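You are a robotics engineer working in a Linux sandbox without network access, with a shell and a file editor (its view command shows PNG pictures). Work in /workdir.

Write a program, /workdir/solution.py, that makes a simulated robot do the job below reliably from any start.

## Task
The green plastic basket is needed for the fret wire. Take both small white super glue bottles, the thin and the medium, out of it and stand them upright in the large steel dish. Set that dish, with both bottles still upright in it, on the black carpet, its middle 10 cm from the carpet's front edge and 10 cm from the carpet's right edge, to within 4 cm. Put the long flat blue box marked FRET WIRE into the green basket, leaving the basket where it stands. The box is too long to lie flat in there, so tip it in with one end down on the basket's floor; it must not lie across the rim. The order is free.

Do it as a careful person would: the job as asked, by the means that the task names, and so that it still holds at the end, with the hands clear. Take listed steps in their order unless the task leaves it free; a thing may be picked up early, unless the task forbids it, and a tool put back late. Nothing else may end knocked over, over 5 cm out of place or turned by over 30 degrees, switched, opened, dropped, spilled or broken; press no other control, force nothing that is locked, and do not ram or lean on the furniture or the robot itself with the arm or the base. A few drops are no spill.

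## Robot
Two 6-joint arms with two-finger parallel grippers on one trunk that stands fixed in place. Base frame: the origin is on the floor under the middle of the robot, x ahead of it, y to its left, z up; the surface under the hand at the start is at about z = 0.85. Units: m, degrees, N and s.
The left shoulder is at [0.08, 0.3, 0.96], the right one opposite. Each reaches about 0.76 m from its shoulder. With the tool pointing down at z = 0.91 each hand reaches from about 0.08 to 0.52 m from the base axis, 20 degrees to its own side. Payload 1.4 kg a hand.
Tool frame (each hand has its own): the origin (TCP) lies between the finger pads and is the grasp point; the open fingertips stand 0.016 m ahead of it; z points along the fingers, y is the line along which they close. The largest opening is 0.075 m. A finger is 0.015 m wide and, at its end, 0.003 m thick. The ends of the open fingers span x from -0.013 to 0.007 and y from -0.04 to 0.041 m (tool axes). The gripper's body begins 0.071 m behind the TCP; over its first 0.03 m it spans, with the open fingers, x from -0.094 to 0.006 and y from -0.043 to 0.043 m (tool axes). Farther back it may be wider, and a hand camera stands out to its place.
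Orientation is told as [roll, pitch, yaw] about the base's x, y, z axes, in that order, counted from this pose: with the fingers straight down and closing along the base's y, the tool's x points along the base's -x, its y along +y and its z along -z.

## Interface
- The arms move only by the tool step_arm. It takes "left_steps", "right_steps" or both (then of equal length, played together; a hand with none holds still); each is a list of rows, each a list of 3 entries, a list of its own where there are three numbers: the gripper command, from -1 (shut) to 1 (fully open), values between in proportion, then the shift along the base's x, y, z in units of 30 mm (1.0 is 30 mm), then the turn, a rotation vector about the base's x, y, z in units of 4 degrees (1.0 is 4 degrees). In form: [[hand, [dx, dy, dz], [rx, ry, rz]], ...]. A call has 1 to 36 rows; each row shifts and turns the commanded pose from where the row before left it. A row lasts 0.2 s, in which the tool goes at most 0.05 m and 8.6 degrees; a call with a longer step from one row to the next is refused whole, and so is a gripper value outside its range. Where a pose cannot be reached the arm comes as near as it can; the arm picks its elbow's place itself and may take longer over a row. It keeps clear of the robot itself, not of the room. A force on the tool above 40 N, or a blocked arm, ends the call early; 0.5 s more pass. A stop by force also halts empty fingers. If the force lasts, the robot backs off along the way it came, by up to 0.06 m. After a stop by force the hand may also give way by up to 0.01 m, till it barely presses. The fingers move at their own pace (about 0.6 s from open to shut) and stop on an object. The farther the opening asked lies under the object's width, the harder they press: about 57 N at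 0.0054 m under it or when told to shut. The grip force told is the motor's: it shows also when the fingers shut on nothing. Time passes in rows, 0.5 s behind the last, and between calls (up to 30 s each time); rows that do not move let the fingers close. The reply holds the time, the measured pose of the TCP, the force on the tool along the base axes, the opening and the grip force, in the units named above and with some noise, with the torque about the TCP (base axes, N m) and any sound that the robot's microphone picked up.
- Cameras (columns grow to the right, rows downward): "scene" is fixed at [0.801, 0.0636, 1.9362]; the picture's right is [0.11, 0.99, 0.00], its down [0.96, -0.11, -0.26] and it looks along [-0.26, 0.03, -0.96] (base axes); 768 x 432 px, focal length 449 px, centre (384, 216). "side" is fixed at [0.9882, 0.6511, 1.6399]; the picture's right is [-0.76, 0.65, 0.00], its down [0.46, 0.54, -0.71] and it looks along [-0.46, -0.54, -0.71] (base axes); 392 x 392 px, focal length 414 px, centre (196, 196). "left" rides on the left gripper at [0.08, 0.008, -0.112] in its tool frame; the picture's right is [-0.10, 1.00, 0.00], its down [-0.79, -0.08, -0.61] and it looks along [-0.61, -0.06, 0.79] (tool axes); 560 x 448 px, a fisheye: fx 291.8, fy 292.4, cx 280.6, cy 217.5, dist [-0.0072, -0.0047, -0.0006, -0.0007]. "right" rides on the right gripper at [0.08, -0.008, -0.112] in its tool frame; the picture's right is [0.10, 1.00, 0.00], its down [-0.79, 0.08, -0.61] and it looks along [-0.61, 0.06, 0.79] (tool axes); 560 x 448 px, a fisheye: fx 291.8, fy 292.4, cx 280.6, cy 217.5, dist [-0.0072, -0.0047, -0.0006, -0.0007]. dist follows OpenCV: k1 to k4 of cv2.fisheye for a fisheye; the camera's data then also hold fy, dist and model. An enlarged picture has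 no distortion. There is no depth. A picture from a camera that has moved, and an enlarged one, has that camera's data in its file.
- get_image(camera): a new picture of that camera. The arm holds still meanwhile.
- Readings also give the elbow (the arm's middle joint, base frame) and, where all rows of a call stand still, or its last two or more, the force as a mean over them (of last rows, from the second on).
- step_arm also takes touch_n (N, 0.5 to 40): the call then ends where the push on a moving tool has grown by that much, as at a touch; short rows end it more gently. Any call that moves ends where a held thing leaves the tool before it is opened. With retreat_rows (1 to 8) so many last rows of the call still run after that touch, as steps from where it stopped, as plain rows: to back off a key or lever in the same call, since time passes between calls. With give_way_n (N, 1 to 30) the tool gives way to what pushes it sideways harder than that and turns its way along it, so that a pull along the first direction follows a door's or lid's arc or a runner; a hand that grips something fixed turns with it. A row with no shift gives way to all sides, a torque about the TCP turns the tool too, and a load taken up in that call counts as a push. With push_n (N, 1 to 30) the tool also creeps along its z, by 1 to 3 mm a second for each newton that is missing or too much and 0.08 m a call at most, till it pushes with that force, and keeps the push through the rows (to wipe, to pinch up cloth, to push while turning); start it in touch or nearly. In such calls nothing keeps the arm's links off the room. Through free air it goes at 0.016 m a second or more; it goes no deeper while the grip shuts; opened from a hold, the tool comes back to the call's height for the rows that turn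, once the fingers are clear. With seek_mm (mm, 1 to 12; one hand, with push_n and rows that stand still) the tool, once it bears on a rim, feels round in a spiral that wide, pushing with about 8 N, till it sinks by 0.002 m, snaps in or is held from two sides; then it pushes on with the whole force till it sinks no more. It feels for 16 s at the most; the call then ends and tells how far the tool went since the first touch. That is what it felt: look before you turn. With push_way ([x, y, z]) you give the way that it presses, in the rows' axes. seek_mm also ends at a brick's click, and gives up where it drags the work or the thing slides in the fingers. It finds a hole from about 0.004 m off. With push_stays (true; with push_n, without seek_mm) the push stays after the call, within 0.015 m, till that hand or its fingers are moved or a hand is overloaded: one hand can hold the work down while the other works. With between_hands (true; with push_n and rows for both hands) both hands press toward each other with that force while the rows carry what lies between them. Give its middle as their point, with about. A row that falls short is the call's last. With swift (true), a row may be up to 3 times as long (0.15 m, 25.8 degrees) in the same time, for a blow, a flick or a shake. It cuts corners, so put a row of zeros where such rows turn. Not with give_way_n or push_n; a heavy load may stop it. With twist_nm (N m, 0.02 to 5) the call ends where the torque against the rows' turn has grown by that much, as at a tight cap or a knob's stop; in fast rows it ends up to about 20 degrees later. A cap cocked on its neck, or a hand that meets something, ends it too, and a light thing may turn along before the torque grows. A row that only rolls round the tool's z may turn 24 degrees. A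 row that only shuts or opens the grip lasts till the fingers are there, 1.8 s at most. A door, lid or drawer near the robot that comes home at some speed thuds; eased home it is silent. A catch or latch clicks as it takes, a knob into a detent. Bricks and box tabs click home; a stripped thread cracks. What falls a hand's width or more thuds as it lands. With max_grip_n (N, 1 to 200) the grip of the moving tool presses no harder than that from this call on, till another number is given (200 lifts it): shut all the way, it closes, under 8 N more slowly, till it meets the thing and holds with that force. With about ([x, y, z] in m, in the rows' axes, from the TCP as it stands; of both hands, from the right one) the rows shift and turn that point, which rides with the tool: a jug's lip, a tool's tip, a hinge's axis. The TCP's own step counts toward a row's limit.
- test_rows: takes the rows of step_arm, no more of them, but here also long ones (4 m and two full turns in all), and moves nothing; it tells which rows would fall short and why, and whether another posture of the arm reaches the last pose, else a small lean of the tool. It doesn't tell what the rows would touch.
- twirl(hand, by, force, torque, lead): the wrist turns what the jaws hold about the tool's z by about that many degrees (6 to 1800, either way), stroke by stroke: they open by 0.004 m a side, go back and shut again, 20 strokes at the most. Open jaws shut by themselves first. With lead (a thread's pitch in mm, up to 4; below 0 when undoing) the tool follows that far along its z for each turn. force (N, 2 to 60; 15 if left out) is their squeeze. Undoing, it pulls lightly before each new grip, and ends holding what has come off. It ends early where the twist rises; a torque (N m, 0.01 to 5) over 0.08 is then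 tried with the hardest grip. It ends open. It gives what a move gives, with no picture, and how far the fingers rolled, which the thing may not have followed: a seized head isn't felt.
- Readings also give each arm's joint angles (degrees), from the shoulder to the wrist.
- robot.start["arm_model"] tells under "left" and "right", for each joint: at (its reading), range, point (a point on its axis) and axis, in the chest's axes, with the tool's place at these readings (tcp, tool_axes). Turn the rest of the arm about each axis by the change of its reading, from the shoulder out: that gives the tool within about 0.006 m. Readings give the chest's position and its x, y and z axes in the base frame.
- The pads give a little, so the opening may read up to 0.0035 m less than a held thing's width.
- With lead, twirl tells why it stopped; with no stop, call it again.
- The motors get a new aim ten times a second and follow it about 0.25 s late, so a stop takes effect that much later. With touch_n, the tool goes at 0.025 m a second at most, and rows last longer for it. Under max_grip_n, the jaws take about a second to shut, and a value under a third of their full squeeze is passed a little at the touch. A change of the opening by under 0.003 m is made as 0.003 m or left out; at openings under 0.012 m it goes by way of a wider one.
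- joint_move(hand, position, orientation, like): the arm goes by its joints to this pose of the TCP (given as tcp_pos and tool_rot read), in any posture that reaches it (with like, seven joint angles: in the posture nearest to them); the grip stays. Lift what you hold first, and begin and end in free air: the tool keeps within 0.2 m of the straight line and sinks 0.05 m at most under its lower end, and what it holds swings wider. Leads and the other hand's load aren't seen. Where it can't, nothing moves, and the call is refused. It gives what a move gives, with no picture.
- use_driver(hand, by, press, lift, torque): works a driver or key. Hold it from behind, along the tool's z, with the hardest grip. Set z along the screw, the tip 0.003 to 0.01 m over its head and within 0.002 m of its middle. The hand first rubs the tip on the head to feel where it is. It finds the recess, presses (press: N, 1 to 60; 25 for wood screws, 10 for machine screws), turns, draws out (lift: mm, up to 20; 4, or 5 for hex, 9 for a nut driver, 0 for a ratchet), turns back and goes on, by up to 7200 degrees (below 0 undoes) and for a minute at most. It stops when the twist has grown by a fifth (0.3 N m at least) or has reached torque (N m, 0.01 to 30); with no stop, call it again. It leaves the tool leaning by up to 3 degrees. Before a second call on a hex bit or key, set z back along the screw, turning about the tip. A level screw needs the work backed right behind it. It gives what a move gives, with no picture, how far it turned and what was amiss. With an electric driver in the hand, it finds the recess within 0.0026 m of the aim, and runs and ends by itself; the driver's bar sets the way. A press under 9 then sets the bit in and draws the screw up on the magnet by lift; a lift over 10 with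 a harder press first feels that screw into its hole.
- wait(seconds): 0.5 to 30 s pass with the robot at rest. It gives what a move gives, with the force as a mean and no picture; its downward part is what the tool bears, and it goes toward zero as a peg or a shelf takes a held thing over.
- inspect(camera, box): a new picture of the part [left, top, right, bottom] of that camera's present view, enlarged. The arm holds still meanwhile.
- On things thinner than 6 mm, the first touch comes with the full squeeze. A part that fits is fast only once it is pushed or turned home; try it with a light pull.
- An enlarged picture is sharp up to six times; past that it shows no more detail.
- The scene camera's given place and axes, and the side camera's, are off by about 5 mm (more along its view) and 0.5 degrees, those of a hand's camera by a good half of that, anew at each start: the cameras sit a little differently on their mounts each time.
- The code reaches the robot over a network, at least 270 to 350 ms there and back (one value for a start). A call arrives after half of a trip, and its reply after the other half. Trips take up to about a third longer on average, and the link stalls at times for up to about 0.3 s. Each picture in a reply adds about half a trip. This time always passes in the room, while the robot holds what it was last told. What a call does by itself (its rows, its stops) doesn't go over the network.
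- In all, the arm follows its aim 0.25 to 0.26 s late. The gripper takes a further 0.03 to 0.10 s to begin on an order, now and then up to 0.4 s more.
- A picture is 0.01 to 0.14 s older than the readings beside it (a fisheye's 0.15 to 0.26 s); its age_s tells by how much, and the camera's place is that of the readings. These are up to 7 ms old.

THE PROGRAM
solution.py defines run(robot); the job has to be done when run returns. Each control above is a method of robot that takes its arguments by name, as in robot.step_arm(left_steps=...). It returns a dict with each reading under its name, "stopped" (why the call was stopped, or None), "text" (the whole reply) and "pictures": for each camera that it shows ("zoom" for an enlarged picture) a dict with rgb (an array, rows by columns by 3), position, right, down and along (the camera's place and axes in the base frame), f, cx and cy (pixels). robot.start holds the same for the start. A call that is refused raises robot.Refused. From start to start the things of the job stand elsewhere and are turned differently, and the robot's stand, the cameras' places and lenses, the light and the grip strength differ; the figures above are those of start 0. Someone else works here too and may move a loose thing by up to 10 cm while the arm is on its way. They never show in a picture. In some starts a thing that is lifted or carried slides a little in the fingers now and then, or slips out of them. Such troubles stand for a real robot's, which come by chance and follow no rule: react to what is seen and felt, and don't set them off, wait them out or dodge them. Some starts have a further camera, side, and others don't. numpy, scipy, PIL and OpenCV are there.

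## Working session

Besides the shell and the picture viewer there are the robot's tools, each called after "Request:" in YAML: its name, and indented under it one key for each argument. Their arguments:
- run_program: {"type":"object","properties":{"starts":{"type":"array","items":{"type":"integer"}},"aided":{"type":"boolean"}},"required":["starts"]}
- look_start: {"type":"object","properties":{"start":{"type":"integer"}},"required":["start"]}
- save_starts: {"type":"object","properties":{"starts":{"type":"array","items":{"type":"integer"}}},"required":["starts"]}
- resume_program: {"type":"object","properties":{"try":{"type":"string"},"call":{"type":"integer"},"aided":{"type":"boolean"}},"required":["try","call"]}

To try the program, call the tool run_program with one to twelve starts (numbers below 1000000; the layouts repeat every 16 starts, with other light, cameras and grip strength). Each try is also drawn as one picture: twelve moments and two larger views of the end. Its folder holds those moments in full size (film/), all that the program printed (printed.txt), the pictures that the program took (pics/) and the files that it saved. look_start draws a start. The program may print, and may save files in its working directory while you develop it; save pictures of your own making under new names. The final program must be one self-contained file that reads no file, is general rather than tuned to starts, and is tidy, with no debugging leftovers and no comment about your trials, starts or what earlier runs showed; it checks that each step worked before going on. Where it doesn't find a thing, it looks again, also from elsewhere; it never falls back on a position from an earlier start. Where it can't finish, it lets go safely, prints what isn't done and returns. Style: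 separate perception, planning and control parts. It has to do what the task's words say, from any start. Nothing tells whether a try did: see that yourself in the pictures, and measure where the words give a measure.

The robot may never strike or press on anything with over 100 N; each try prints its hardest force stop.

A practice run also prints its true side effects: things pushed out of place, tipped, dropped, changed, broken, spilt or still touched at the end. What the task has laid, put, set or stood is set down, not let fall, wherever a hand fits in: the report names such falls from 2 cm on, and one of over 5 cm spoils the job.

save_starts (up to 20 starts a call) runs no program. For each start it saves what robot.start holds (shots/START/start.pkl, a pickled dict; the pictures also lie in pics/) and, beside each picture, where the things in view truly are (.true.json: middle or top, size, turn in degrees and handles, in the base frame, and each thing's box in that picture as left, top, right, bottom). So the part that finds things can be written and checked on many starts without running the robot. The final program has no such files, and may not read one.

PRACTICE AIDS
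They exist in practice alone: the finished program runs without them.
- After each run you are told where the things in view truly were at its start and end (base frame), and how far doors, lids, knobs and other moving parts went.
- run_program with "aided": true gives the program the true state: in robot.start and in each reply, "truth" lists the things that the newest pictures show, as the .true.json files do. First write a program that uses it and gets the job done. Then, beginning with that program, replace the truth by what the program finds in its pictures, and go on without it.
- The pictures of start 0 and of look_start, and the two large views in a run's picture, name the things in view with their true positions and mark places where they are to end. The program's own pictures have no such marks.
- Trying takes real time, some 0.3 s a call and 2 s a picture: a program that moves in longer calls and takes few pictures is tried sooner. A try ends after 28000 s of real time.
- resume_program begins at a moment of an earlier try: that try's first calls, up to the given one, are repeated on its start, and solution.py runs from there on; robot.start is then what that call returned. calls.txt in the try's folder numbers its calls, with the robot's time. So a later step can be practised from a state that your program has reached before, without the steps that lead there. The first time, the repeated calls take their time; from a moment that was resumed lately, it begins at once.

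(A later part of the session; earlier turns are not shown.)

```bash
cd /workdir && cat dev/parts/c_planning.py
```

```text
# ======================================================================================
# Planning: kinematics, clearance, grasps and paths
# ======================================================================================

BOTTLE_OPENING, DISH_OPENING, BOX_OPENING, BOX_RELEASE_OPENING = 0.043, 0.036, 0.075, 0.06
DISH_FLARE = 20 * DEG
DISH_CARRY_HEIGHT = 0.022


class Kinematics:
    """Closed-form kinematics of one arm, measured off the robot's arm model.

    The six angles are heading, shoulder, elbow bend, wrist pitch, wrist yaw and roll.
    """

    LEAST_BEND = 12 * DEG

    def __init__(self, model, chest):
        moving = [i for i, (low, high) in enumerate(model["range"]) if high > low]
        at, ranges = np.radians(model["at"])[moving], np.radians(model["range"])[moving]
        point, axis = np.array(model["point"])[moving] + chest, np.array(model["axis"])[moving]
        tool = Pose(np.array(model["tcp"]) + chest, np.array(model["tool_axes"]).T)
        wrist = point[5] + axis[5] * ((point[4] - point[5]) @ axis[5])
        self.base = np.array([point[0, X], point[0, Y], point[1, Z]])
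        self.offset, self.upper = length(point[1] - self.base), length(point[2] - point[1])
        self.fore, self.neck = length(point[3] - point[2]), length(wrist - point[3])
        self.wrist = tool.rot.T @ (wrist - tool.pos)
        back = -tool.rot[:, Z]
        sense = np.sign([axis[0, Z], 1, 1, 1, axis[4] @ np.cross(axis[3], back), axis[5] @ back])
        self.limits = np.sort(self.joints(tool)[:, None] + sense[:, None] * (ranges - at[:, None]))
        self.limits[2, 0] = self.LEAST_BEND

    def joints(self, tool):
        """Joint angles for tool poses; a pose out of reach gets a negative elbow bend."""
        wrist = tool.pos + tool.rot @ self.wrist - self.base
        heading = np.arctan2(wrist[..., Y], wrist[..., X])
        rot = turn(Z, -heading) @ tool.rot @ TOOL_DOWN
        pitch = np.arctan2(rot[..., X, Z], rot[..., Z, Z])
        yaw = np.arcsin(np.clip(-rot[..., Y, Z], -1, 1))
        roll = np.arctan2(rot[..., Y, X], rot[..., Y, Y])
        out = length(wrist[..., :2]) - self.offset + self.neck * np.sin(pitch)
        up = wrist[..., Z] + self.neck * np.cos(pitch)
        cosine = (out**2 + up**2 - self.upper**2 - self.fore**2) / (2 * self.upper * self.fore)
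        bend = np.arccos(np.clip(cosine, -1, 1)) - np.maximum(cosine - 1, 0)
        shoulder = np.arctan2(out, up) - np.arctan2(self.fore * np.sin(bend), self.upper + self.fore * np.cos(bend))
        return np.stack([heading, shoulder, bend, np.pi + pitch - shoulder - bend, yaw, roll], -1)

    def tool(self, joints):
        heading, shoulder, bend, nod, yaw, roll = np.moveaxis(joints, -1, 0)
        pitch = shoulder + bend + nod - np.pi
        out = self.upper * np.sin(shoulder) + self.fore * np.sin(shoulder + bend) - self.neck * np.sin(pitch)
        up = self.upper * np.cos(shoulder) + self.fore * np.cos(shoulder + bend) - self.neck * np.cos(pitch)
        rot = turn(Z, heading) @ turn(Y, pitch) @ turn(X, yaw) @ turn(Z, roll) @ TOOL_DOWN
        wrist = vec((out + self.offset) * np.cos(heading), (out + self.offset) * np.sin(heading), up)
        return Pose(self.base + wrist - rot @ self.wrist, rot)

    def spare(self, joints):
        """The angle by which the tightest joint stays inside its range."""
        return np.minimum(joints - self.limits[:, 0], self.limits[:, 1] - joints).min(-1)

    def reach(self, *tools):
        """The least spare angle over several poses, or several arrays of poses."""
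        return np.min(np.broadcast_arrays(*[self.spare(self.joints(tool)) for tool in tools]), 0)

    def lift(self, joints, height):
        """A path that lifts the tool straight up as far as it reaches, and then by the shoulder."""
        tool = self.tool(joints)
        straight = self.joints(line(tool, tool.shifted(height * UP)))
        straight = straight[:max(1, np.argmax(np.append(self.spare(straight), -1) < DEG))]
        missing = tool.pos[Z] + height - self.tool(straight[-1]).pos[Z]
        swung = straight[-1] - [0, missing / length(tool.pos - self.base), 0, 0, 0, 0]
        return np.concatenate([straight, joint_line(straight[-1], swung)[1:]])

    @property
    def parked(self):
        """Joint angles that swing the arm aside, out of the scene camera's way."""
        return np.radians([np.sign(self.base[Y]) * 80, 5, 85, 65, 0, 0])


def in_hand(thing, grip):
    """The balls of a held thing in the tool frame; grip is the tool's pose on the thing."""
    return balls(grip.inverse().place(thing.BALLS[:, :3]), thing.BALLS[:, 3])


def shortfall(value, ample):
    """A rating that is 0 where a value is ample and falls, ever faster, to -1 where it is nil."""
    return -np.maximum(1 - value / ample, 0) ** 2


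def reach_merit(spare):
    return np.where(spare > 3 * DEG, 2 * shortfall(spare, 18 * DEG), -np.inf)


def rate(kin, room, shape, *tools, ground=True):
    """Merit of arrays of tool poses that belong together; minus infinity if one is impossible."""
    rating = reach_merit(kin.reach(*tools))
    able = np.isfinite(rating)
    if able.any():
        gap = np.min([room.clearance(tool[able], shape, ground) for tool in tools], 0)
        rating[able] += np.where(gap > -0.002, 5 * shortfall(gap, 0.015), -np.inf)
    return rating


def joint_line(*stops):
    """Closely spaced joint angles along straight lines through the given ones."""
    parts = [stops[0][None]]
    for a, b in zip(stops, stops[1:]):
        parts.append(np.linspace(a, b, int(abs(b - a).max() / (1.5 * DEG)) + 2)[1:])
    return np.concatenate(parts)


def free_path(kin, room, shape, start, end):
    """The lowest joint path from start to end that stays well clear of everything, or None."""
    ends = kin.tool(np.array([start, end]))
    end_gaps = room.clearance(ends, shape)
    heights = (0, 0.02, 0.04, 0.07, 0.11, 0.16)
    for ample, leeway in ((0.025, 0.003), (0.015, 0.006), (0.008, 0.012)):
        for first, last in sorted(zip(*grid(heights, heights)), key=sum):
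            rise, fall = kin.lift(start, first), kin.lift(end, last)[::-1]
            path = np.concatenate([rise, joint_line(rise[-1], fall[0])[1:-1], fall])
            tools = kin.tool(path)
            from_ends = length((tools.pos[:, None] - ends.pos)[..., :2])
            needed = np.minimum(ample, (end_gaps - leeway + 0.2 * from_ends).min(-1))
            if (room.clearance(tools, shape) > needed).all():
                return path
    return None


@dataclass
class Transfer:
    """One arm takes a thing at start by a grip (the tool's pose on it) and sets it at goal."""

    side: str
    grip: Pose
    opening: float
    start: Pose
    goal: Pose
    merit: float
    route: Pose = None


def best_of(plans):
    return max((plan for plan in plans if plan and np.isfinite(plan.merit)), key=lambda plan: plan.merit, default=None)


def lift_height(room, thing):
    """How far a thing has to rise to clear the walls round it."""
    foot = thing.pose.place(thing.BALLS[:, :3])[:, Z].min() - 0.003
    walls = [vessel.pose.pos[Z] + vessel.HEIGHT for vessel in room.vessels
             if vessel.encloses(thing.pose.place(thing.BALLS[:, :3])).any()]
    return max(walls + [foot + 0.02]) + 0.016 - foot


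# ---- bottles -------------------------------------------------------------------------

SPOT_ANGLES = np.arange(0, 360, 20) * DEG
SPOTS = vec(0.029 * np.cos(SPOT_ANGLES), 0.029 * np.sin(SPOT_ANGLES), Dish.FLOOR)


def bottle_grip(height, heading, pitch):
    return Pose(height * UP, turn(Z, heading) @ turn(Y, -pitch) @ TOOL_DOWN)


def bottle_approach(tool):
    """Where the hand looks on its way to a bottle: well above the nozzle, then beside it."""
    return tool.backed(0.04).raised(0.07), tool.raised(0.04)


def bottle_descent(tool):
    """Where a held bottle waits above its place: well above the dish's rim, then just above it."""
    return tool.backed(0.03).shifted(0.055 * UP), tool.shifted(0.045 * UP)


def bottle_grips(arms, room, bottle):
    """For each arm and each way of holding a bottle, the best heading; as transfers without a goal."""
    if bottle.upright:
        holds = grid([0.048], [0.0], [BOTTLE_OPENING], np.arange(20, 56, 5) * DEG)
    else:
        holds = grid([0.036, 0.05], [0.0, 0.006], [BOTTLE_OPENING, 0.037], np.arange(-100, 101, 10) * DEG)
    others, alone = room.without(bottle), Room(room.carpet, [Bottle(Pose())])
    plans = []
    for height, back, opening, pitch in zip(*holds):
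        grips, shape = bottle_grip(height, np.arange(0, 360, 5) * DEG, pitch).backed(back), Hand.shape(opening)
        if alone.clearance(grips[0], shape, ground=False) < 0.003:
            continue
        tools = bottle.pose @ grips
        poses = tools, tools.raised(0.02), *bottle_approach(tools), tools.shifted(lift_height(room, bottle) * UP)
        liking = (-0.8 * abs(abs(pitch) - 30 * DEG) - 40 * back - 100 * (BOTTLE_OPENING - opening)
                  - 5 * bottle.upright * max(pitch - 45 * DEG, 0))
        for side, kin in arms.items():
            rating = rate(kin, others, shape, *poses) + liking
            plans.append(Transfer(side, grips[rating.argmax()], opening, bottle.pose, None, rating.max()))
    return sorted((plan for plan in plans if np.isfinite(plan.merit)), key=lambda plan: -plan.merit)


def filling_merits(arms, room, bottles, places):
    """How well the bottles can be taken, in the given order, and stood in a dish at each place."""
    spots = Pose(places[:, None] + Dish.FLOOR * UP, turn(Z, np.arange(0, 360, 20) * DEG))
    total = np.zeros(len(places))
    for bottle in bottles:
        best = np.full(len(places), -np.inf)
        for plan in bottle_grips(arms, room, bottle):
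            tools = spots @ plan.grip
            best = np.maximum(best, plan.merit + reach_merit(arms[plan.side].reach(tools, *bottle_descent(tools)).max(-1)))
        total += best
        room = room.without(bottle)
    return total


def filling_merit(arms, room, bottles, places):
    """The same for the better order."""
    return np.max([filling_merits(arms, room, order, places) for order in permutations(bottles)], 0)


def bottle_goals(kin, room, dish, grip, opening):
    """Poses for standing a bottle in the dish, by spot (rows) and heading, and their merits."""
    goals = Pose((dish.pose.pos + SPOTS)[:, None], turn(Z, np.arange(0, 360, 15) * DEG))
    tools = goals @ grip
    rating = rate(kin, room, Hand.shape(opening), tools, *bottle_descent(tools), bottle_approach(tools)[0])
    gap = room.without(dish).clearance(goals[:, 0], Bottle.BALLS, ground=False)
    return goals, rating + np.where(gap > 0.006, 3 * shortfall(gap, 0.03), -np.inf)[:, None]


def spot_merits(arms, room, dish, second_to_come):
    """How well a bottle on each spot leaves room for the hand that carries the dish, and for the second bottle."""
    merits = np.zeros(len(SPOTS))
    carry = plan_dish_to_goal(arms, room.without(*room.all(Bottle)), dish)
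    if carry:
        tool, shape = carry.start @ carry.grip, Hand.shape(DISH_OPENING)
        for index, spot in enumerate(SPOTS):
            standing = Room(room.carpet, [Bottle(Pose(dish.pose.pos + spot))])
            merits[index] = 2 * shortfall(standing.clearance(line(tool, *dish_approach(tool)[::-1]), shape, False).min(), 0.028)
    if not second_to_come:
        return merits
    usual, ahead = bottle_grip(0.048, 0.0, 35 * DEG), []
    for spot in SPOTS:
        later = room.without(*room.all(Bottle)).plus(Bottle(Pose(dish.pose.pos + spot)))
        ahead.append(max((bottle_goals(kin, later, dish, usual, BOTTLE_OPENING)[1].max(-1) + merits).max()
                         for kin in arms.values()))
    return merits + np.maximum(ahead, -10)


def with_bottle_goal(arms, room, plan, dish, spots):
    """The transfer with the best goal in the dish for its grip."""
    goals, rating = bottle_goals(arms[plan.side], room, dish, plan.grip, plan.opening)
    rating += spots[:, None]
    return replace(plan, goal=goals[np.unravel_index(rating.argmax(), rating.shape)], merit=plan.merit + rating.max())


def plan_bottle(arms, room, bottle, dish, spots):
    """The best way to stand a bottle in the dish."""
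    best = None
    for plan in bottle_grips(arms, room, bottle):
        if best is None or plan.merit + spots.max() > best.merit:
            best = best_of([best, with_bottle_goal(arms, room.without(bottle), plan, dish, spots)])
    return best


def plan_relay(arms, room, bottle, dish, spots, bare):
    """Lay a bottle that cannot be stood up from where it is on a bare place, from which it can.

    The merit counts the standing up, too.
    """
    others = room.without(bottle)
    plans = []
    for plan in bottle_grips(arms, room, bottle)[:12]:
        kin, pointing = arms[plan.side], plan.grip.rot[:, Z]
        place, swerve = grid(np.arange(len(bare)), np.arange(-60, 61, 20) * DEG)
        inward = kin.base - bare[place]
        lying = Pose(bare[place] + Bottle.LENGTH / 2 * UP, turn(Z, np.arctan2(inward[:, Y], inward[:, X]) + swerve))
        goals = lying @ Pose([-0.045, 0, 0], turn(Y, np.pi / 2) @ turn(Z, -np.arctan2(pointing[Y], pointing[X])))
        tools = goals @ plan.grip
        again = lying @ Pose([0, 0, 0.005], turn(Z, np.pi) @ turn(Y, -35 * DEG) @ turn(Z, np.pi) @ TOOL_DOWN)
        rating = (rate(kin, others, Hand.shape(plan.opening), tools, *bottle_descent(tools), *bottle_approach(tools))
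                  + rate(kin, others, Hand.shape(BOTTLE_OPENING), again, *bottle_approach(again), ground=False)
                  - 0.5 * abs(swerve) - 2 * length(bare[place] - dish.pose.pos))
        if len(rating):
            plans.append(replace(plan, goal=goals[rating.argmax()], merit=plan.merit + rating.max()))
    best = None
    for plan in sorted(plans, key=lambda plan: -plan.merit)[:4]:
        if np.isfinite(plan.merit) and (best is None or plan.merit > best.merit):
            laid = Bottle(plan.goal)
            onward = plan_bottle(arms, others.plus(laid), laid, dish, spots)
            best = best_of([best, onward and replace(plan, merit=plan.merit + onward.merit)])
    return best


# ---- the dish ------------------------------------------------------------------------

DISH_TILTS = np.arange(0, 56, 5) * DEG
DISH_YAWS = np.arange(0, 360, 10) * DEG


def dish_grip(tilt, sense):
    """A pinch on the wall at the dish's +x side, tilted along the wall by tilt."""
    rot = turn(Y, DISH_FLARE) @ turn(Z, -sense * np.pi / 2) @ turn(Y, -tilt) @ TOOL_DOWN
    tip = rot @ np.array([Hand.FRONT_EDGE, 0, Hand.TIP])
    z = Dish.FLOOR + 0.005 - tip[Z]
    return Pose([Dish.wall_radius(z), 0, z], rot)


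def dish_approach(tool):
    """Where the hand looks on its way to the dish's wall: well above the rim, then just above it."""
    return tool.backed(0.065).shifted(0.03 * UP), tool.backed(0.03).shifted(0.018 * UP)


def dish_stations(kin, room, grip, places):
    """Merit of gripping the dish at each place (rows), from each direction (columns)."""
    tools = Pose(places[:, None], turn(Z, DISH_YAWS)) @ grip
    return rate(kin, room, Hand.shape(DISH_OPENING), tools, *dish_approach(tools), tools.shifted(0.03 * UP))


def dish_route(kin, room, grip, start, end):
    """Poses along which the dish goes low from start to end, round what is in the way.

    Returns the route and its risk, or None. Height, length and nearing the bench's front are risks.
    """
    shape = np.vstack([Hand.shape(Dish.WALL), in_hand(Dish, grip)])
    lowest = max(start.pos[Z], end.pos[Z]) + DISH_CARRY_HEIGHT
    a, b = vec(*start.pos[:2], lowest), vec(*end.pos[:2], lowest)
    share = np.linspace(0, 1, 31)[:, None]
    across, along = grid(np.arange(-0.36, 0.37, 0.04), [-0.3, 0, 0.3])
    bows = across[:, None] * np.cross(UP, b - a) / max(length(b - a), 1e-3) + along[:, None] * (b - a)
    places = a + share * (b - a) + 2 * share * (1 - share) * bows[:, None]
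    routes = Pose(places, turn(Z, start.yaw + share[:, 0] * wrapped(end.yaw - start.yaw)))
    routes = routes[kin.reach(routes @ grip).min(-1) > 2 * DEG]
    if not len(routes.pos):
        return None
    tools = routes @ grip
    end_gaps = room.clearance(tools[0, [0, -1]], shape)
    needed = np.minimum(0.016, (end_gaps - 0.002 + 0.15 * length(routes.pos[..., None, :] - [a, b])).min(-1))
    rises = np.zeros(needed.shape)
    blocked = np.ones(needed.shape, bool)
    for rise in (0.0, 0.007, 0.015, 0.025, 0.04, 0.06, 0.085, 0.12):
        rises[blocked] = rise
        blocked[blocked] = room.clearance(tools[blocked].shifted(rise * UP), shape) < needed[blocked]
    apart = length(routes.pos[:, :, None] - routes.pos[:, None])
    rises = np.maximum((rises[:, None] - 0.5 * np.maximum(apart - 0.02, 0)).max(-1), 0)
    routes = routes.shifted(rises[..., None] * UP)
    toward_edge = min(a[X], b[X]) - routes.pos[..., X].min(-1)
    risk = 25 * rises.max(-1) + 40 * toward_edge + 0.8 * length(np.diff(routes.pos, axis=1)).sum(-1)
    risk[blocked.any(-1) | (kin.reach(routes @ grip).min(-1) < 2 * DEG)] = np.inf
    return (routes[risk.argmin()], risk.min()) if np.isfinite(risk.min()) else None


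def dish_options(arms):
    """Every arm with every grip on the dish, and how much that grip is liked."""
    for side, kin in arms.items():
        for tilt, sense in zip(*grid(DISH_TILTS, (-1, 1))):
            yield side, kin, dish_grip(tilt, sense), -1.5 * abs(tilt - 15 * DEG)


def plan_dish(arms, room, dish, places, bonus, caution, tries=8):
    """The best way to carry the dish with what is in it to one of the places, each with its bonus."""
    around, away = room.without(dish), room.without(*room.group(dish))
    swing = abs(wrapped(DISH_YAWS[:, None] - DISH_YAWS))
    plans = []
    for side, kin, grip, liking in dish_options(arms):
        at_end = dish_stations(kin, away, grip, places) + bonus[:, None]
        if np.isfinite(at_end).any():
            at_start = dish_stations(kin, around, grip, dish.pose.pos[None])[0]
            total = at_start[:, None, None] + at_end - 0.3 * swing[:, None] + liking
            first, place, last = np.unravel_index(total.argmax(), total.shape)
            start = Pose(dish.pose.pos, turn(Z, DISH_YAWS[first]))
            goal = Pose(places[place], turn(Z, DISH_YAWS[last]))
            plans.append(Transfer(side, grip, DISH_OPENING, start, goal, total.max()))
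    best = None
    for plan in sorted(plans, key=lambda plan: -plan.merit)[:tries]:
        if np.isfinite(plan.merit) and (best is None or plan.merit > best.merit):
            found = dish_route(arms[plan.side], away, plan.grip, plan.start, plan.goal)
            if found:
                best = best_of([best, replace(plan, route=found[0], merit=plan.merit - caution * found[1])])
    return best


def goal_places(arms, carpet):
    """The goal, and places a little short of it that are easier to reach, with a penalty each."""
    short = np.arange(0.005, 0.026, 0.005)
    places, penalties = [carpet.goal[None]], [[0.0]]
    for kin in arms.values():
        inward = vec(*(kin.base - carpet.goal)[:2])
        places.append(carpet.goal + short[:, None] * inward / length(inward))
        penalties.append(-(short / 0.016) ** 2)
    return np.vstack(places), np.concatenate(penalties)


def plan_dish_to_goal(arms, room, dish, tries=8):
    return plan_dish(arms, room, dish, *goal_places(arms, room.carpet), caution=2.0, tries=tries)


def plan_dish_staging(arms, room, dish, bare):
    """Carry the dish to one of the bare places from which it can be filled and taken to the goal.

    The merit counts the filling and the way on to the goal, too.
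    """
    bottles, load = room.all(Bottle), room.group(dish)[1:]
    later = room.without(dish, *bottles)
    gap = room.without(dish, *load).clearance(Pose(bare), Dish.BALLS, ground=False)
    waiting = [bottle for bottle in bottles if bottle not in load]
    comfort = filling_merit(arms, room.without(dish, *load), waiting, bare) + 3 * shortfall(gap, 0.04)
    usable = np.isfinite(comfort) & (gap > 0.012)
    places, comfort = bare[usable], comfort[usable]
    goals, penalties = goal_places(arms, room.carpet)
    onward, hither = np.full((2, len(places)), -np.inf)
    for _, kin, grip, liking in dish_options(arms):
        at_goal = (dish_stations(kin, later, grip, goals).max(-1) + penalties).max()
        at_start = dish_stations(kin, room.without(dish), grip, dish.pose.pos[None]).max()
        if np.isfinite(max(at_goal, at_start)):
            between = dish_stations(kin, later, grip, places).max(-1) + liking
            onward, hither = np.maximum(onward, between + at_goal), np.maximum(hither, between + at_start)
    promise = comfort + onward + hither - 1.5 * length(places - room.carpet.goal)
    plans = []
    while np.isfinite(promise).any() and len(plans) < 10:
        index = promise.argmax()
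        promise[length(places - places[index]) < 0.045] = -np.inf
        staged = Dish(Pose(places[index]))
        final = plan_dish_to_goal(arms, later.plus(staged), staged, tries=4)
        bonus = np.array([comfort[index] + final.merit]) if final else None
        plans.append(final and plan_dish(arms, room, dish, places[[index]], bonus, 2.0 if load else 0.6))
    return best_of(plans)


# ---- the box -------------------------------------------------------------------------

def box_grip(along, facing, lean):
    """A pinch across the box, whose -x end is the one that will go down."""
    rot = turn(Z, facing) @ turn(Y, -lean) @ TOOL_DOWN
    tips = np.array([[Hand.FRONT_EDGE, 0, Hand.TIP], [Hand.back_edge(0.0), 0, Hand.TIP]])
    return Pose(vec(along, 0, 0.002 - (rot[..., Z, :] @ tips.T).min(-1)), rot)


def box_approach(tool):
    return tool.backed(0.085), tool.backed(0.04)


def box_descent(tool):
    return tool.shifted(0.088 * UP)


def box_rest(basket, quarter):
    """The box with one end on the basket's floor and its underside just over the facing rim."""
    inner = (Basket.WIDTH if quarter % 2 else Basket.LENGTH) - 2 * Basket.WALL
    run = inner - 0.021
    slope = np.arctan2(Basket.HEIGHT - Basket.FLOOR, run) + 3 * DEG
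    foot = Pose([inner / 2 - run, 0, Basket.FLOOR], turn(Y, -slope))
    return basket.pose @ Pose(rot=turn(Z, quarter * np.pi / 2)) @ foot @ Pose([Box.LENGTH / 2, 0, 0])


def box_goals(kin, room, basket, grips):
    """Each way for the box to rest in the basket, with the merit of putting it so by each grip."""
    for quarter in range(4):
        goal = box_rest(basket, quarter)
        tools = goal @ grips
        rating = rate(kin, room, Hand.shape(BOX_RELEASE_OPENING), tools, *box_approach(tools), box_descent(tools))
        yield goal, rating - 0.5 * (quarter % 2)


def plan_box(arms, room, box, basket):
    """The best way to take the box and tip it into the basket."""
    others = room.without(box)
    along, facing, lean = grid(np.arange(-0.015, 0.061, 0.015), [0, np.pi], np.arange(-40, 51, 5) * DEG)
    grips = box_grip(along, facing, lean)
    liking = -1.2 * abs(lean - 5 * DEG) - 8 * abs(along - 0.015) - 60 * np.maximum(abs(along - 0.015) - 0.015, 0)
    plans = []
    for side, kin in arms.items():
        goals = list(box_goals(kin, others, basket, grips))
        for flip, opening in zip(*grid([0, np.pi], [BOX_OPENING, BOX_RELEASE_OPENING])):
            start = box.pose @ Pose(rot=turn(Z, flip))
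            tools = start @ grips
            at_start = rate(kin, others, Hand.shape(opening), tools, *box_approach(tools),
                            tools.shifted(lift_height(room, box) * UP), ground=False) - 100 * (BOX_OPENING - opening)
            for goal, at_goal in goals:
                total = at_start + at_goal + liking
                plans.append(Transfer(side, grips[total.argmax()], opening, start, goal, total.max()))
    return best_of(plans)
```

```bash
cd /workdir && cat dev/parts/b2_finding.py; for s in 46 50 53; do echo == $s; ls runs/009_start$s; tail -n 4 runs/009_start$s/printed.txt | cut -c1-300; tail -n 3 runs/009_start$s/calls.txt | cut -c1-200; tail -n 4 runs/009_start$s/debug.txt | cut -c1-260; done
```

```text
# ---- finding things on the bench -----------------------------------------------------

MAP_STEP = 0.004
BENCH_MAP = vec(*np.meshgrid(np.arange(0.24, 0.9, MAP_STEP), np.arange(-0.64, 0.76, MAP_STEP), indexing="ij"), BENCH_Z)
SURE, LIKELY = 0.75, 0.6


@dataclass
class Find:
    thing: object = None
    score: float = -np.inf
    quality: float = 0.0


def best_find(finds):
    return max(finds, key=lambda find: find.score, default=Find())


def colour_map(view, colour, height=0.0):
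    """A colour class laid out over the bench, as if it all lay at this height."""
    return view.sample(view.colour(colour) * view.free, view.project(BENCH_MAP + height * UP))


def peaks(heights, places, count):
    """The places of a map's highest peaks."""
    tops = (heights == ndimage.maximum_filter(heights, 13)) & (heights > 0)
    return places[tops][np.argsort(-heights[tops])[:count]]


def patches(view, colour, height, size, count):
    """The places where patches of a colour, of about this size, stand out the most."""
    share = colour_map(view, colour, height)
    near, wide = (ndimage.gaussian_filter(share, width / MAP_STEP) for width in (size / 3, size))
    return peaks(near - wide - 0.03, BENCH_MAP, count)


def around(place, reach, step, yaws=(0.0,), tips=(0.0,)):
    """Rows of x, y, yaw and tipping angle that cover the ground round a place."""
    offsets = np.arange(-reach, reach + step / 2, step)
    return np.column_stack(grid(place[X] + offsets, place[Y] + offsets, yaws, tips))


def resting(kind, values, floor):
    """A thing that stands at x, y and yaw and is then tipped up about its -x edge."""
    x, y, yaw, tip = np.moveaxis(values, -1, 0)
    half = Pose([kind.LENGTH / 2, 0, 0])
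    edge = Pose(vec(x, y), turn(Z, yaw)) @ half.inverse()
    return kind(edge.shifted(vec(0, 0, floor(edge.pos))) @ Pose(rot=turn(Y, -tip)) @ half)


def locate(view, kind, starts, floor, vessels=(), blur=0.002, tipping=False):
    """Fit a thing that rests on the floor, from many starts; unless tipping, each keeps its slope."""
    if not len(starts):
        return Find()
    fit = Fit(lambda values: [(view, resting(kind, values, floor), view.camera, vessels)],
              [0.01, 0.01, 0.15, 0.15 if tipping else 1e-6])
    values, score = fit.best(starts, blur, 10 if tipping else 4)
    return Find(resting(kind, values, floor), score, fit.traces(values)[0].quality())


def possible(kind, starts, room, propped):
    """The starts at which a thing would not reach into another and, if so asked, lean on one."""
    poses = resting(kind, starts, room.floor).pose
    gap = room.clearance(poses.shifted(0.002 * UP), kind.BALLS, ground=False)
    if propped:
        raised = kind.BALLS[:, X if kind is Box else Z] > (-0.04 if kind is Box else 0.025)
        gap = np.where(room.clearance(poses, kind.BALLS[raised], ground=False) < 0.007, gap, -1)
    return starts[gap > -0.004]


def find_carpet(view):
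    corner = lambda values: Carpet(Pose(vec(values[..., 0], values[..., 1], BENCH_Z + CARPET_THICKNESS),
                                        turn(Z, values[..., 2])))
    fit = Fit(lambda values: [(view, corner(values), view.camera, ())], [0.02, 0.02, 0.1])
    starts = grid(np.arange(0.36, 0.85, 0.014), np.arange(-0.55, 0.55, 0.014), np.arange(-24, 25, 6) * DEG)
    values, score = fit.best(np.column_stack(starts), 0.008)
    return Find(corner(values), score, fit.traces(values)[0].quality(0.003))


def basket_spots(view, room):
    return patches(view, "green", 0.04, 0.14, 2)


def dish_spots(view, room):
    places = BENCH_MAP[::2, ::2]
    scores = [Trace(view, Dish(Pose(row)), view.camera).score(0.004) for row in places]
    return peaks(np.array(scores), places, 3)


def box_spots(view, room):
    return patches(view, "blue", 0.02, 0.12, 2)


def bottle_spots(view, room):
    places = patches(view, "pale", 0.014, 0.04, 30)
    for thing in room.things:
        places = places[thing.distance(places + 0.014 * UP) > 0.012]
    return places[:6]


def find_basket(view, room, place):
    return locate(view, Basket, around(place, 0.04, 0.005, np.arange(0, 180, 6) * DEG), room.carpet.ground, blur=0.003)


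def find_dish(view, room, place):
    return locate(view, Dish, around(place, 0.018, 0.003), room.carpet.ground)


def find_box(view, room, place):
    """The box lies flat, slopes up on something or lies across the basket's rim."""
    headings = np.arange(0, 360, 5) * DEG
    starts = around(place, 0.056, 0.004, headings[:36])
    flat = locate(view, Box, possible(Box, starts, room, False), room.floor, room.vessels, 0.003)
    if not any(length(thing.xy - place[:2]) < 0.17 for thing in room.things):
        return flat
    starts = around(place, 0.084, 0.006, headings[::2], np.arange(12, 56, 6) * DEG)
    sloped = locate(view, Box, possible(Box, starts, room, True), room.floor, room.vessels, 0.003, tipping=True)
    finds = [flat, sloped]
    for vessel in room.vessels:
        if length(vessel.xy - place[:2]) < 0.09:
            top = vessel.pose.pos[Z] + vessel.HEIGHT
            finds.append(locate(view, Box, around(vessel.xy, 0.048, 0.004, headings[:36]), lambda _: top, blur=0.003))
    return best_find(finds)


def find_standing_bottle(view, room, place):
    return locate(view, Bottle, possible(Bottle, around(place, 0.06, 0.003), room, False), room.floor, room.vessels)


def find_bottle(view, room, place):
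    """A bottle stands, lies or leans on something."""
    headings = np.arange(0, 360, 10) * DEG
    lying = possible(Bottle, around(place, 0.09, 0.006, headings, [90 * DEG]), room, False)
    leaning = possible(Bottle, around(place, 0.078, 0.006, headings, np.arange(20, 85, 8) * DEG), room, True)
    return best_find([find_standing_bottle(view, room, place),
                      locate(view, Bottle, lying, room.floor, room.vessels, 0.003),
                      locate(view, Bottle, leaning, room.floor, room.vessels, 0.003, tipping=True)])


def bare_places(view, carpet, dish):
    """Places where there is room for the dish, wholly on the bench or wholly on the carpet."""
    depth = carpet.depth(BENCH_MAP)
    plain = np.where(depth > 0, colour_map(view, "dark"), colour_map(view, "wood"))
    plain = (ndimage.gaussian_filter(plain, 1.5) > 0.6) | (abs(depth) < 0.008)
    plain |= length(BENCH_MAP[..., :2] - dish.xy) < Dish.RIM_RADIUS + 0.018
    free = ndimage.distance_transform_edt(np.pad(plain, 1))[1:-1, 1:-1] * MAP_STEP
    usable = ((free > Dish.RIM_RADIUS + 0.014) & (abs(depth) > Dish.FOOT_RADIUS + 0.008))[::6, ::6]
    places = BENCH_MAP[::6, ::6][usable]
    return vec(places[:, X], places[:, Y], carpet.ground(places))


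# ---- the hand's own camera -----------------------------------------------------------

def ball_hull(shape):
    """Points whose hull holds a shape of balls."""
    return np.vstack([shape[:, :3] + np.outer(shape[:, 3], way) for way in np.vstack([np.eye(3), -np.eye(3)])])


def scatter(centre, spread, count):
    return centre + np.random.default_rng(0).normal(size=(count, len(spread))) * spread


def measure_hand(view, reading, expected, things, vessels):
    """The hand's error, from where its camera sees things whose places are known.

    Returns the error and, for each thing, how clearly it shows.
    """
    mount = reading.inverse() @ view.camera

    def arrange(values):
        camera = Pose(reading.pos + values[..., :3], spin(values[..., 3:]) @ reading.rot) @ mount
        return [(view, thing, camera, [vessel for vessel in vessels if vessel is not thing]) for thing in things]

    centre, spread = np.concatenate([expected.shift, expected.twist]), np.array([0.009, 0.009, 0.005, 0.05, 0.05, 0.05])
    fit = Fit(arrange, spread, centre)
    values, _ = fit.best(scatter(centre, spread, 3000), 0.004, 6)
    return HandError(values[:3], values[3:]), [trace.quality() for trace in fit.traces(values)]


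def measure_grip(view, reading, kind, grip):
    """The tool's pose on a held thing, which may have slid or swung between the pads."""
    def held(values):
        return Pose(values[..., :3], turn(Y, values[..., 3])) @ grip.inverse()

    centre, spread = np.zeros(4), np.array([0.006, 0.002, 0.006, 0.15])
    fit = Fit(lambda values: [(view, kind(reading @ held(values)), view.camera, ())], spread, centre)
    values, _ = fit.best(scatter(centre, spread, 1000), 0.002)
    print('   grip', (values[:3] * 1000).round(1), np.degrees(values[3]).round(1), 'q %.2f' % fit.traces(values)[0].quality())
    return held(values).inverse(), fit.traces(values)[0].quality()


class Eyes:
    """Takes pictures and finds the things in them."""

    SEARCHES = ((Basket, basket_spots, find_basket), (Dish, dish_spots, find_dish), (Box, box_spots, find_box))

    def __init__(self, robot):
        self.robot = robot
        self.balances = {name: View(picture).bench_balance() for name, picture in robot.start["pictures"].items()}

    def overview(self, camera):
        return View(self.robot.get_image(camera=camera)["pictures"][camera], self.balances[camera])

    def hand_view(self, side, reading, opening, load=None):
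        """The hand camera's view, without the hand itself and the balls of its load."""
        view, fingers = self.overview(side), Hand.fingers(opening)
        hidden = [ball_hull(fingers[fingers[:, Y] < 0]), ball_hull(fingers[fingers[:, Y] > 0]), Hand.BODY_CORNERS]
        for points in hidden + ([] if load is None else [ball_hull(load)]):
            view.hide(reading.place(points), 5)
        return view

    def close_up(self, camera, overview, place):
        """An enlarged view of the ground round a place."""
        centre, half = overview.project(place + 0.03 * UP), 0.125 * overview.scale(place)
        height, width = overview.free.shape
        corners = np.array([centre.real, centre.imag]) + [[-half], [half]]
        box = np.clip(corners, 0, [width, height]).astype(int)
        if "dist" in overview.picture or np.diff(box, axis=0).min() < 20:
            return overview
        return View(self.robot.inspect(camera=camera, box=box.ravel().tolist())["pictures"]["zoom"], overview.balance)

    def confirms(self, thing):
        """Whether a fixed camera sees enough of a thing, partly hidden as it may be, at its place."""
        for camera in [name for name in ("scene", "side") if name in self.balances]:
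            view = self.close_up(camera, self.overview(camera), thing.pose.pos)
            starts = around(thing.pose.pos, 0.006 if camera == "scene" else 0.018, 0.003, [thing.pose.yaw])
            found = locate(view, type(thing), starts, lambda _: thing.pose.pos[Z])
            print('   confirms', camera, 'q %.2f' % found.quality, (found.thing.xy - thing.xy) * 1000)
            if found.quality > 0.4:
                return True
        return False

    def search(self, camera, overview, room):
        """The room with those of its missing things added that this camera shows."""
        if room.carpet is None:
            found = find_carpet(overview)
            if found.quality < LIKELY:
                return room
            room = Room(found.thing, [])
        views = {}
        for kind, spots, find in self.SEARCHES:
            for place in spots(overview, room) if room.one(kind) is None else ():
                view = self.close_up(camera, overview, place)
                found = find(view, room, place)
                print('   ', kind.NAME, place[:2], 'q %.2f s %.3f' % (found.quality, found.score))
                if found.quality > LIKELY:
                    room, views[found.thing] = room.plus(found.thing), view
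                    break

        def add_bottles(room, view, place, find, least):
            while len(room.all(Bottle)) < 2:
                found = find(view, room, place)
                print('    bottle', find.__name__, 'q %.2f s %.3f' % (found.quality, found.score))
                if found.quality < least:
                    break
                room = room.plus(found.thing)
            return room

        for find, least in ((find_standing_bottle, SURE), (find_bottle, LIKELY)):
            for vessel in room.vessels:
                if len(room.all(Bottle)) < 2:
                    views[vessel] = views.get(vessel) or self.close_up(camera, overview, vessel.pose.pos)
                    room = add_bottles(room, views[vessel], vessel.pose.pos, find, least)
        for place in bottle_spots(overview, room):
            if len(room.all(Bottle)) < 2:
                room = add_bottles(room, self.close_up(camera, overview, place), place, find_bottle, LIKELY)
        return room
== 46
calls.txt
debug.txt
film
film.png
pics
printed.txt
solution.py
Setback: the right arm stopped in row 11 (right hand): the held thing left the tool; the commanded pose is now
130 310.6 s inspect
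131 311.9 s inspect
132 312.6 s inspect
   borne at -0.0004 [-1, -1, 2, 6, 10, 14]
   TRUE down thin  [0.442, 0.089, 0.893] y-133 t0 | mediu [0.459, 0.03, 0.893] y-121 t0 | steel [0.453, 0.061, 0.871] y75 t0 | fret  [0.453, 0.235, 0.857] y128 t0 | used  [0.502, -0.107, 0.885] y-90 t0
    basket [ 0.512 -0.1  ] q 0.82 s 0.164
    dish [0.464 0.064] q 0.96 s 0.480
== 50
calls.txt
debug.txt
film
film.png
pics
printed.txt
solution.py
50 118.0 s inspect
51 119.4 s inspect
52 120.0 s inspect
   borne at 0.0036 [4, 5, 7, 11, 15, 18, 22, 26]
   TRUE down thin  [0.502, 0.019, 0.883] y-90 t0 | mediu [0.502, -0.041, 0.883] y-90 t0 | steel [0.543, 0.172, 0.876] y89 t7 | fret  [0.428, 0.27, 0.857] y156 t0 | used  [0.502, -0.011, 0.885] y-90 t0
    basket [ 0.496 -0.008] q 0.98 s 0.175
    dish [0.536 0.168] q 0.98 s 0.444
== 53
calls.txt
debug.txt
film
film.png
pics
printed.txt
solution.py
Setback: the left arm stopped in row 4 (left hand): the held thing left the tool; the commanded pose is now th
172 324.9 s inspect
173 326.2 s inspect
174 326.7 s inspect
   borne at -0.0053 [1, 3, 5, 7, 10, 9, 13]
   TRUE down thin  [0.683, 0.248, 0.899] y-103 t0 | mediu [0.673, 0.19, 0.899] y-12 t0 | steel [0.68, 0.222, 0.877] y165 t0 | fret  [0.453, 0.143, 0.901] y0 t30 | used  [0.452, 0.157, 0.885] y-90 t0
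    basket [0.44  0.164] q 0.89 s 0.278
    dish [0.68  0.216] q 0.96 s 0.327
```

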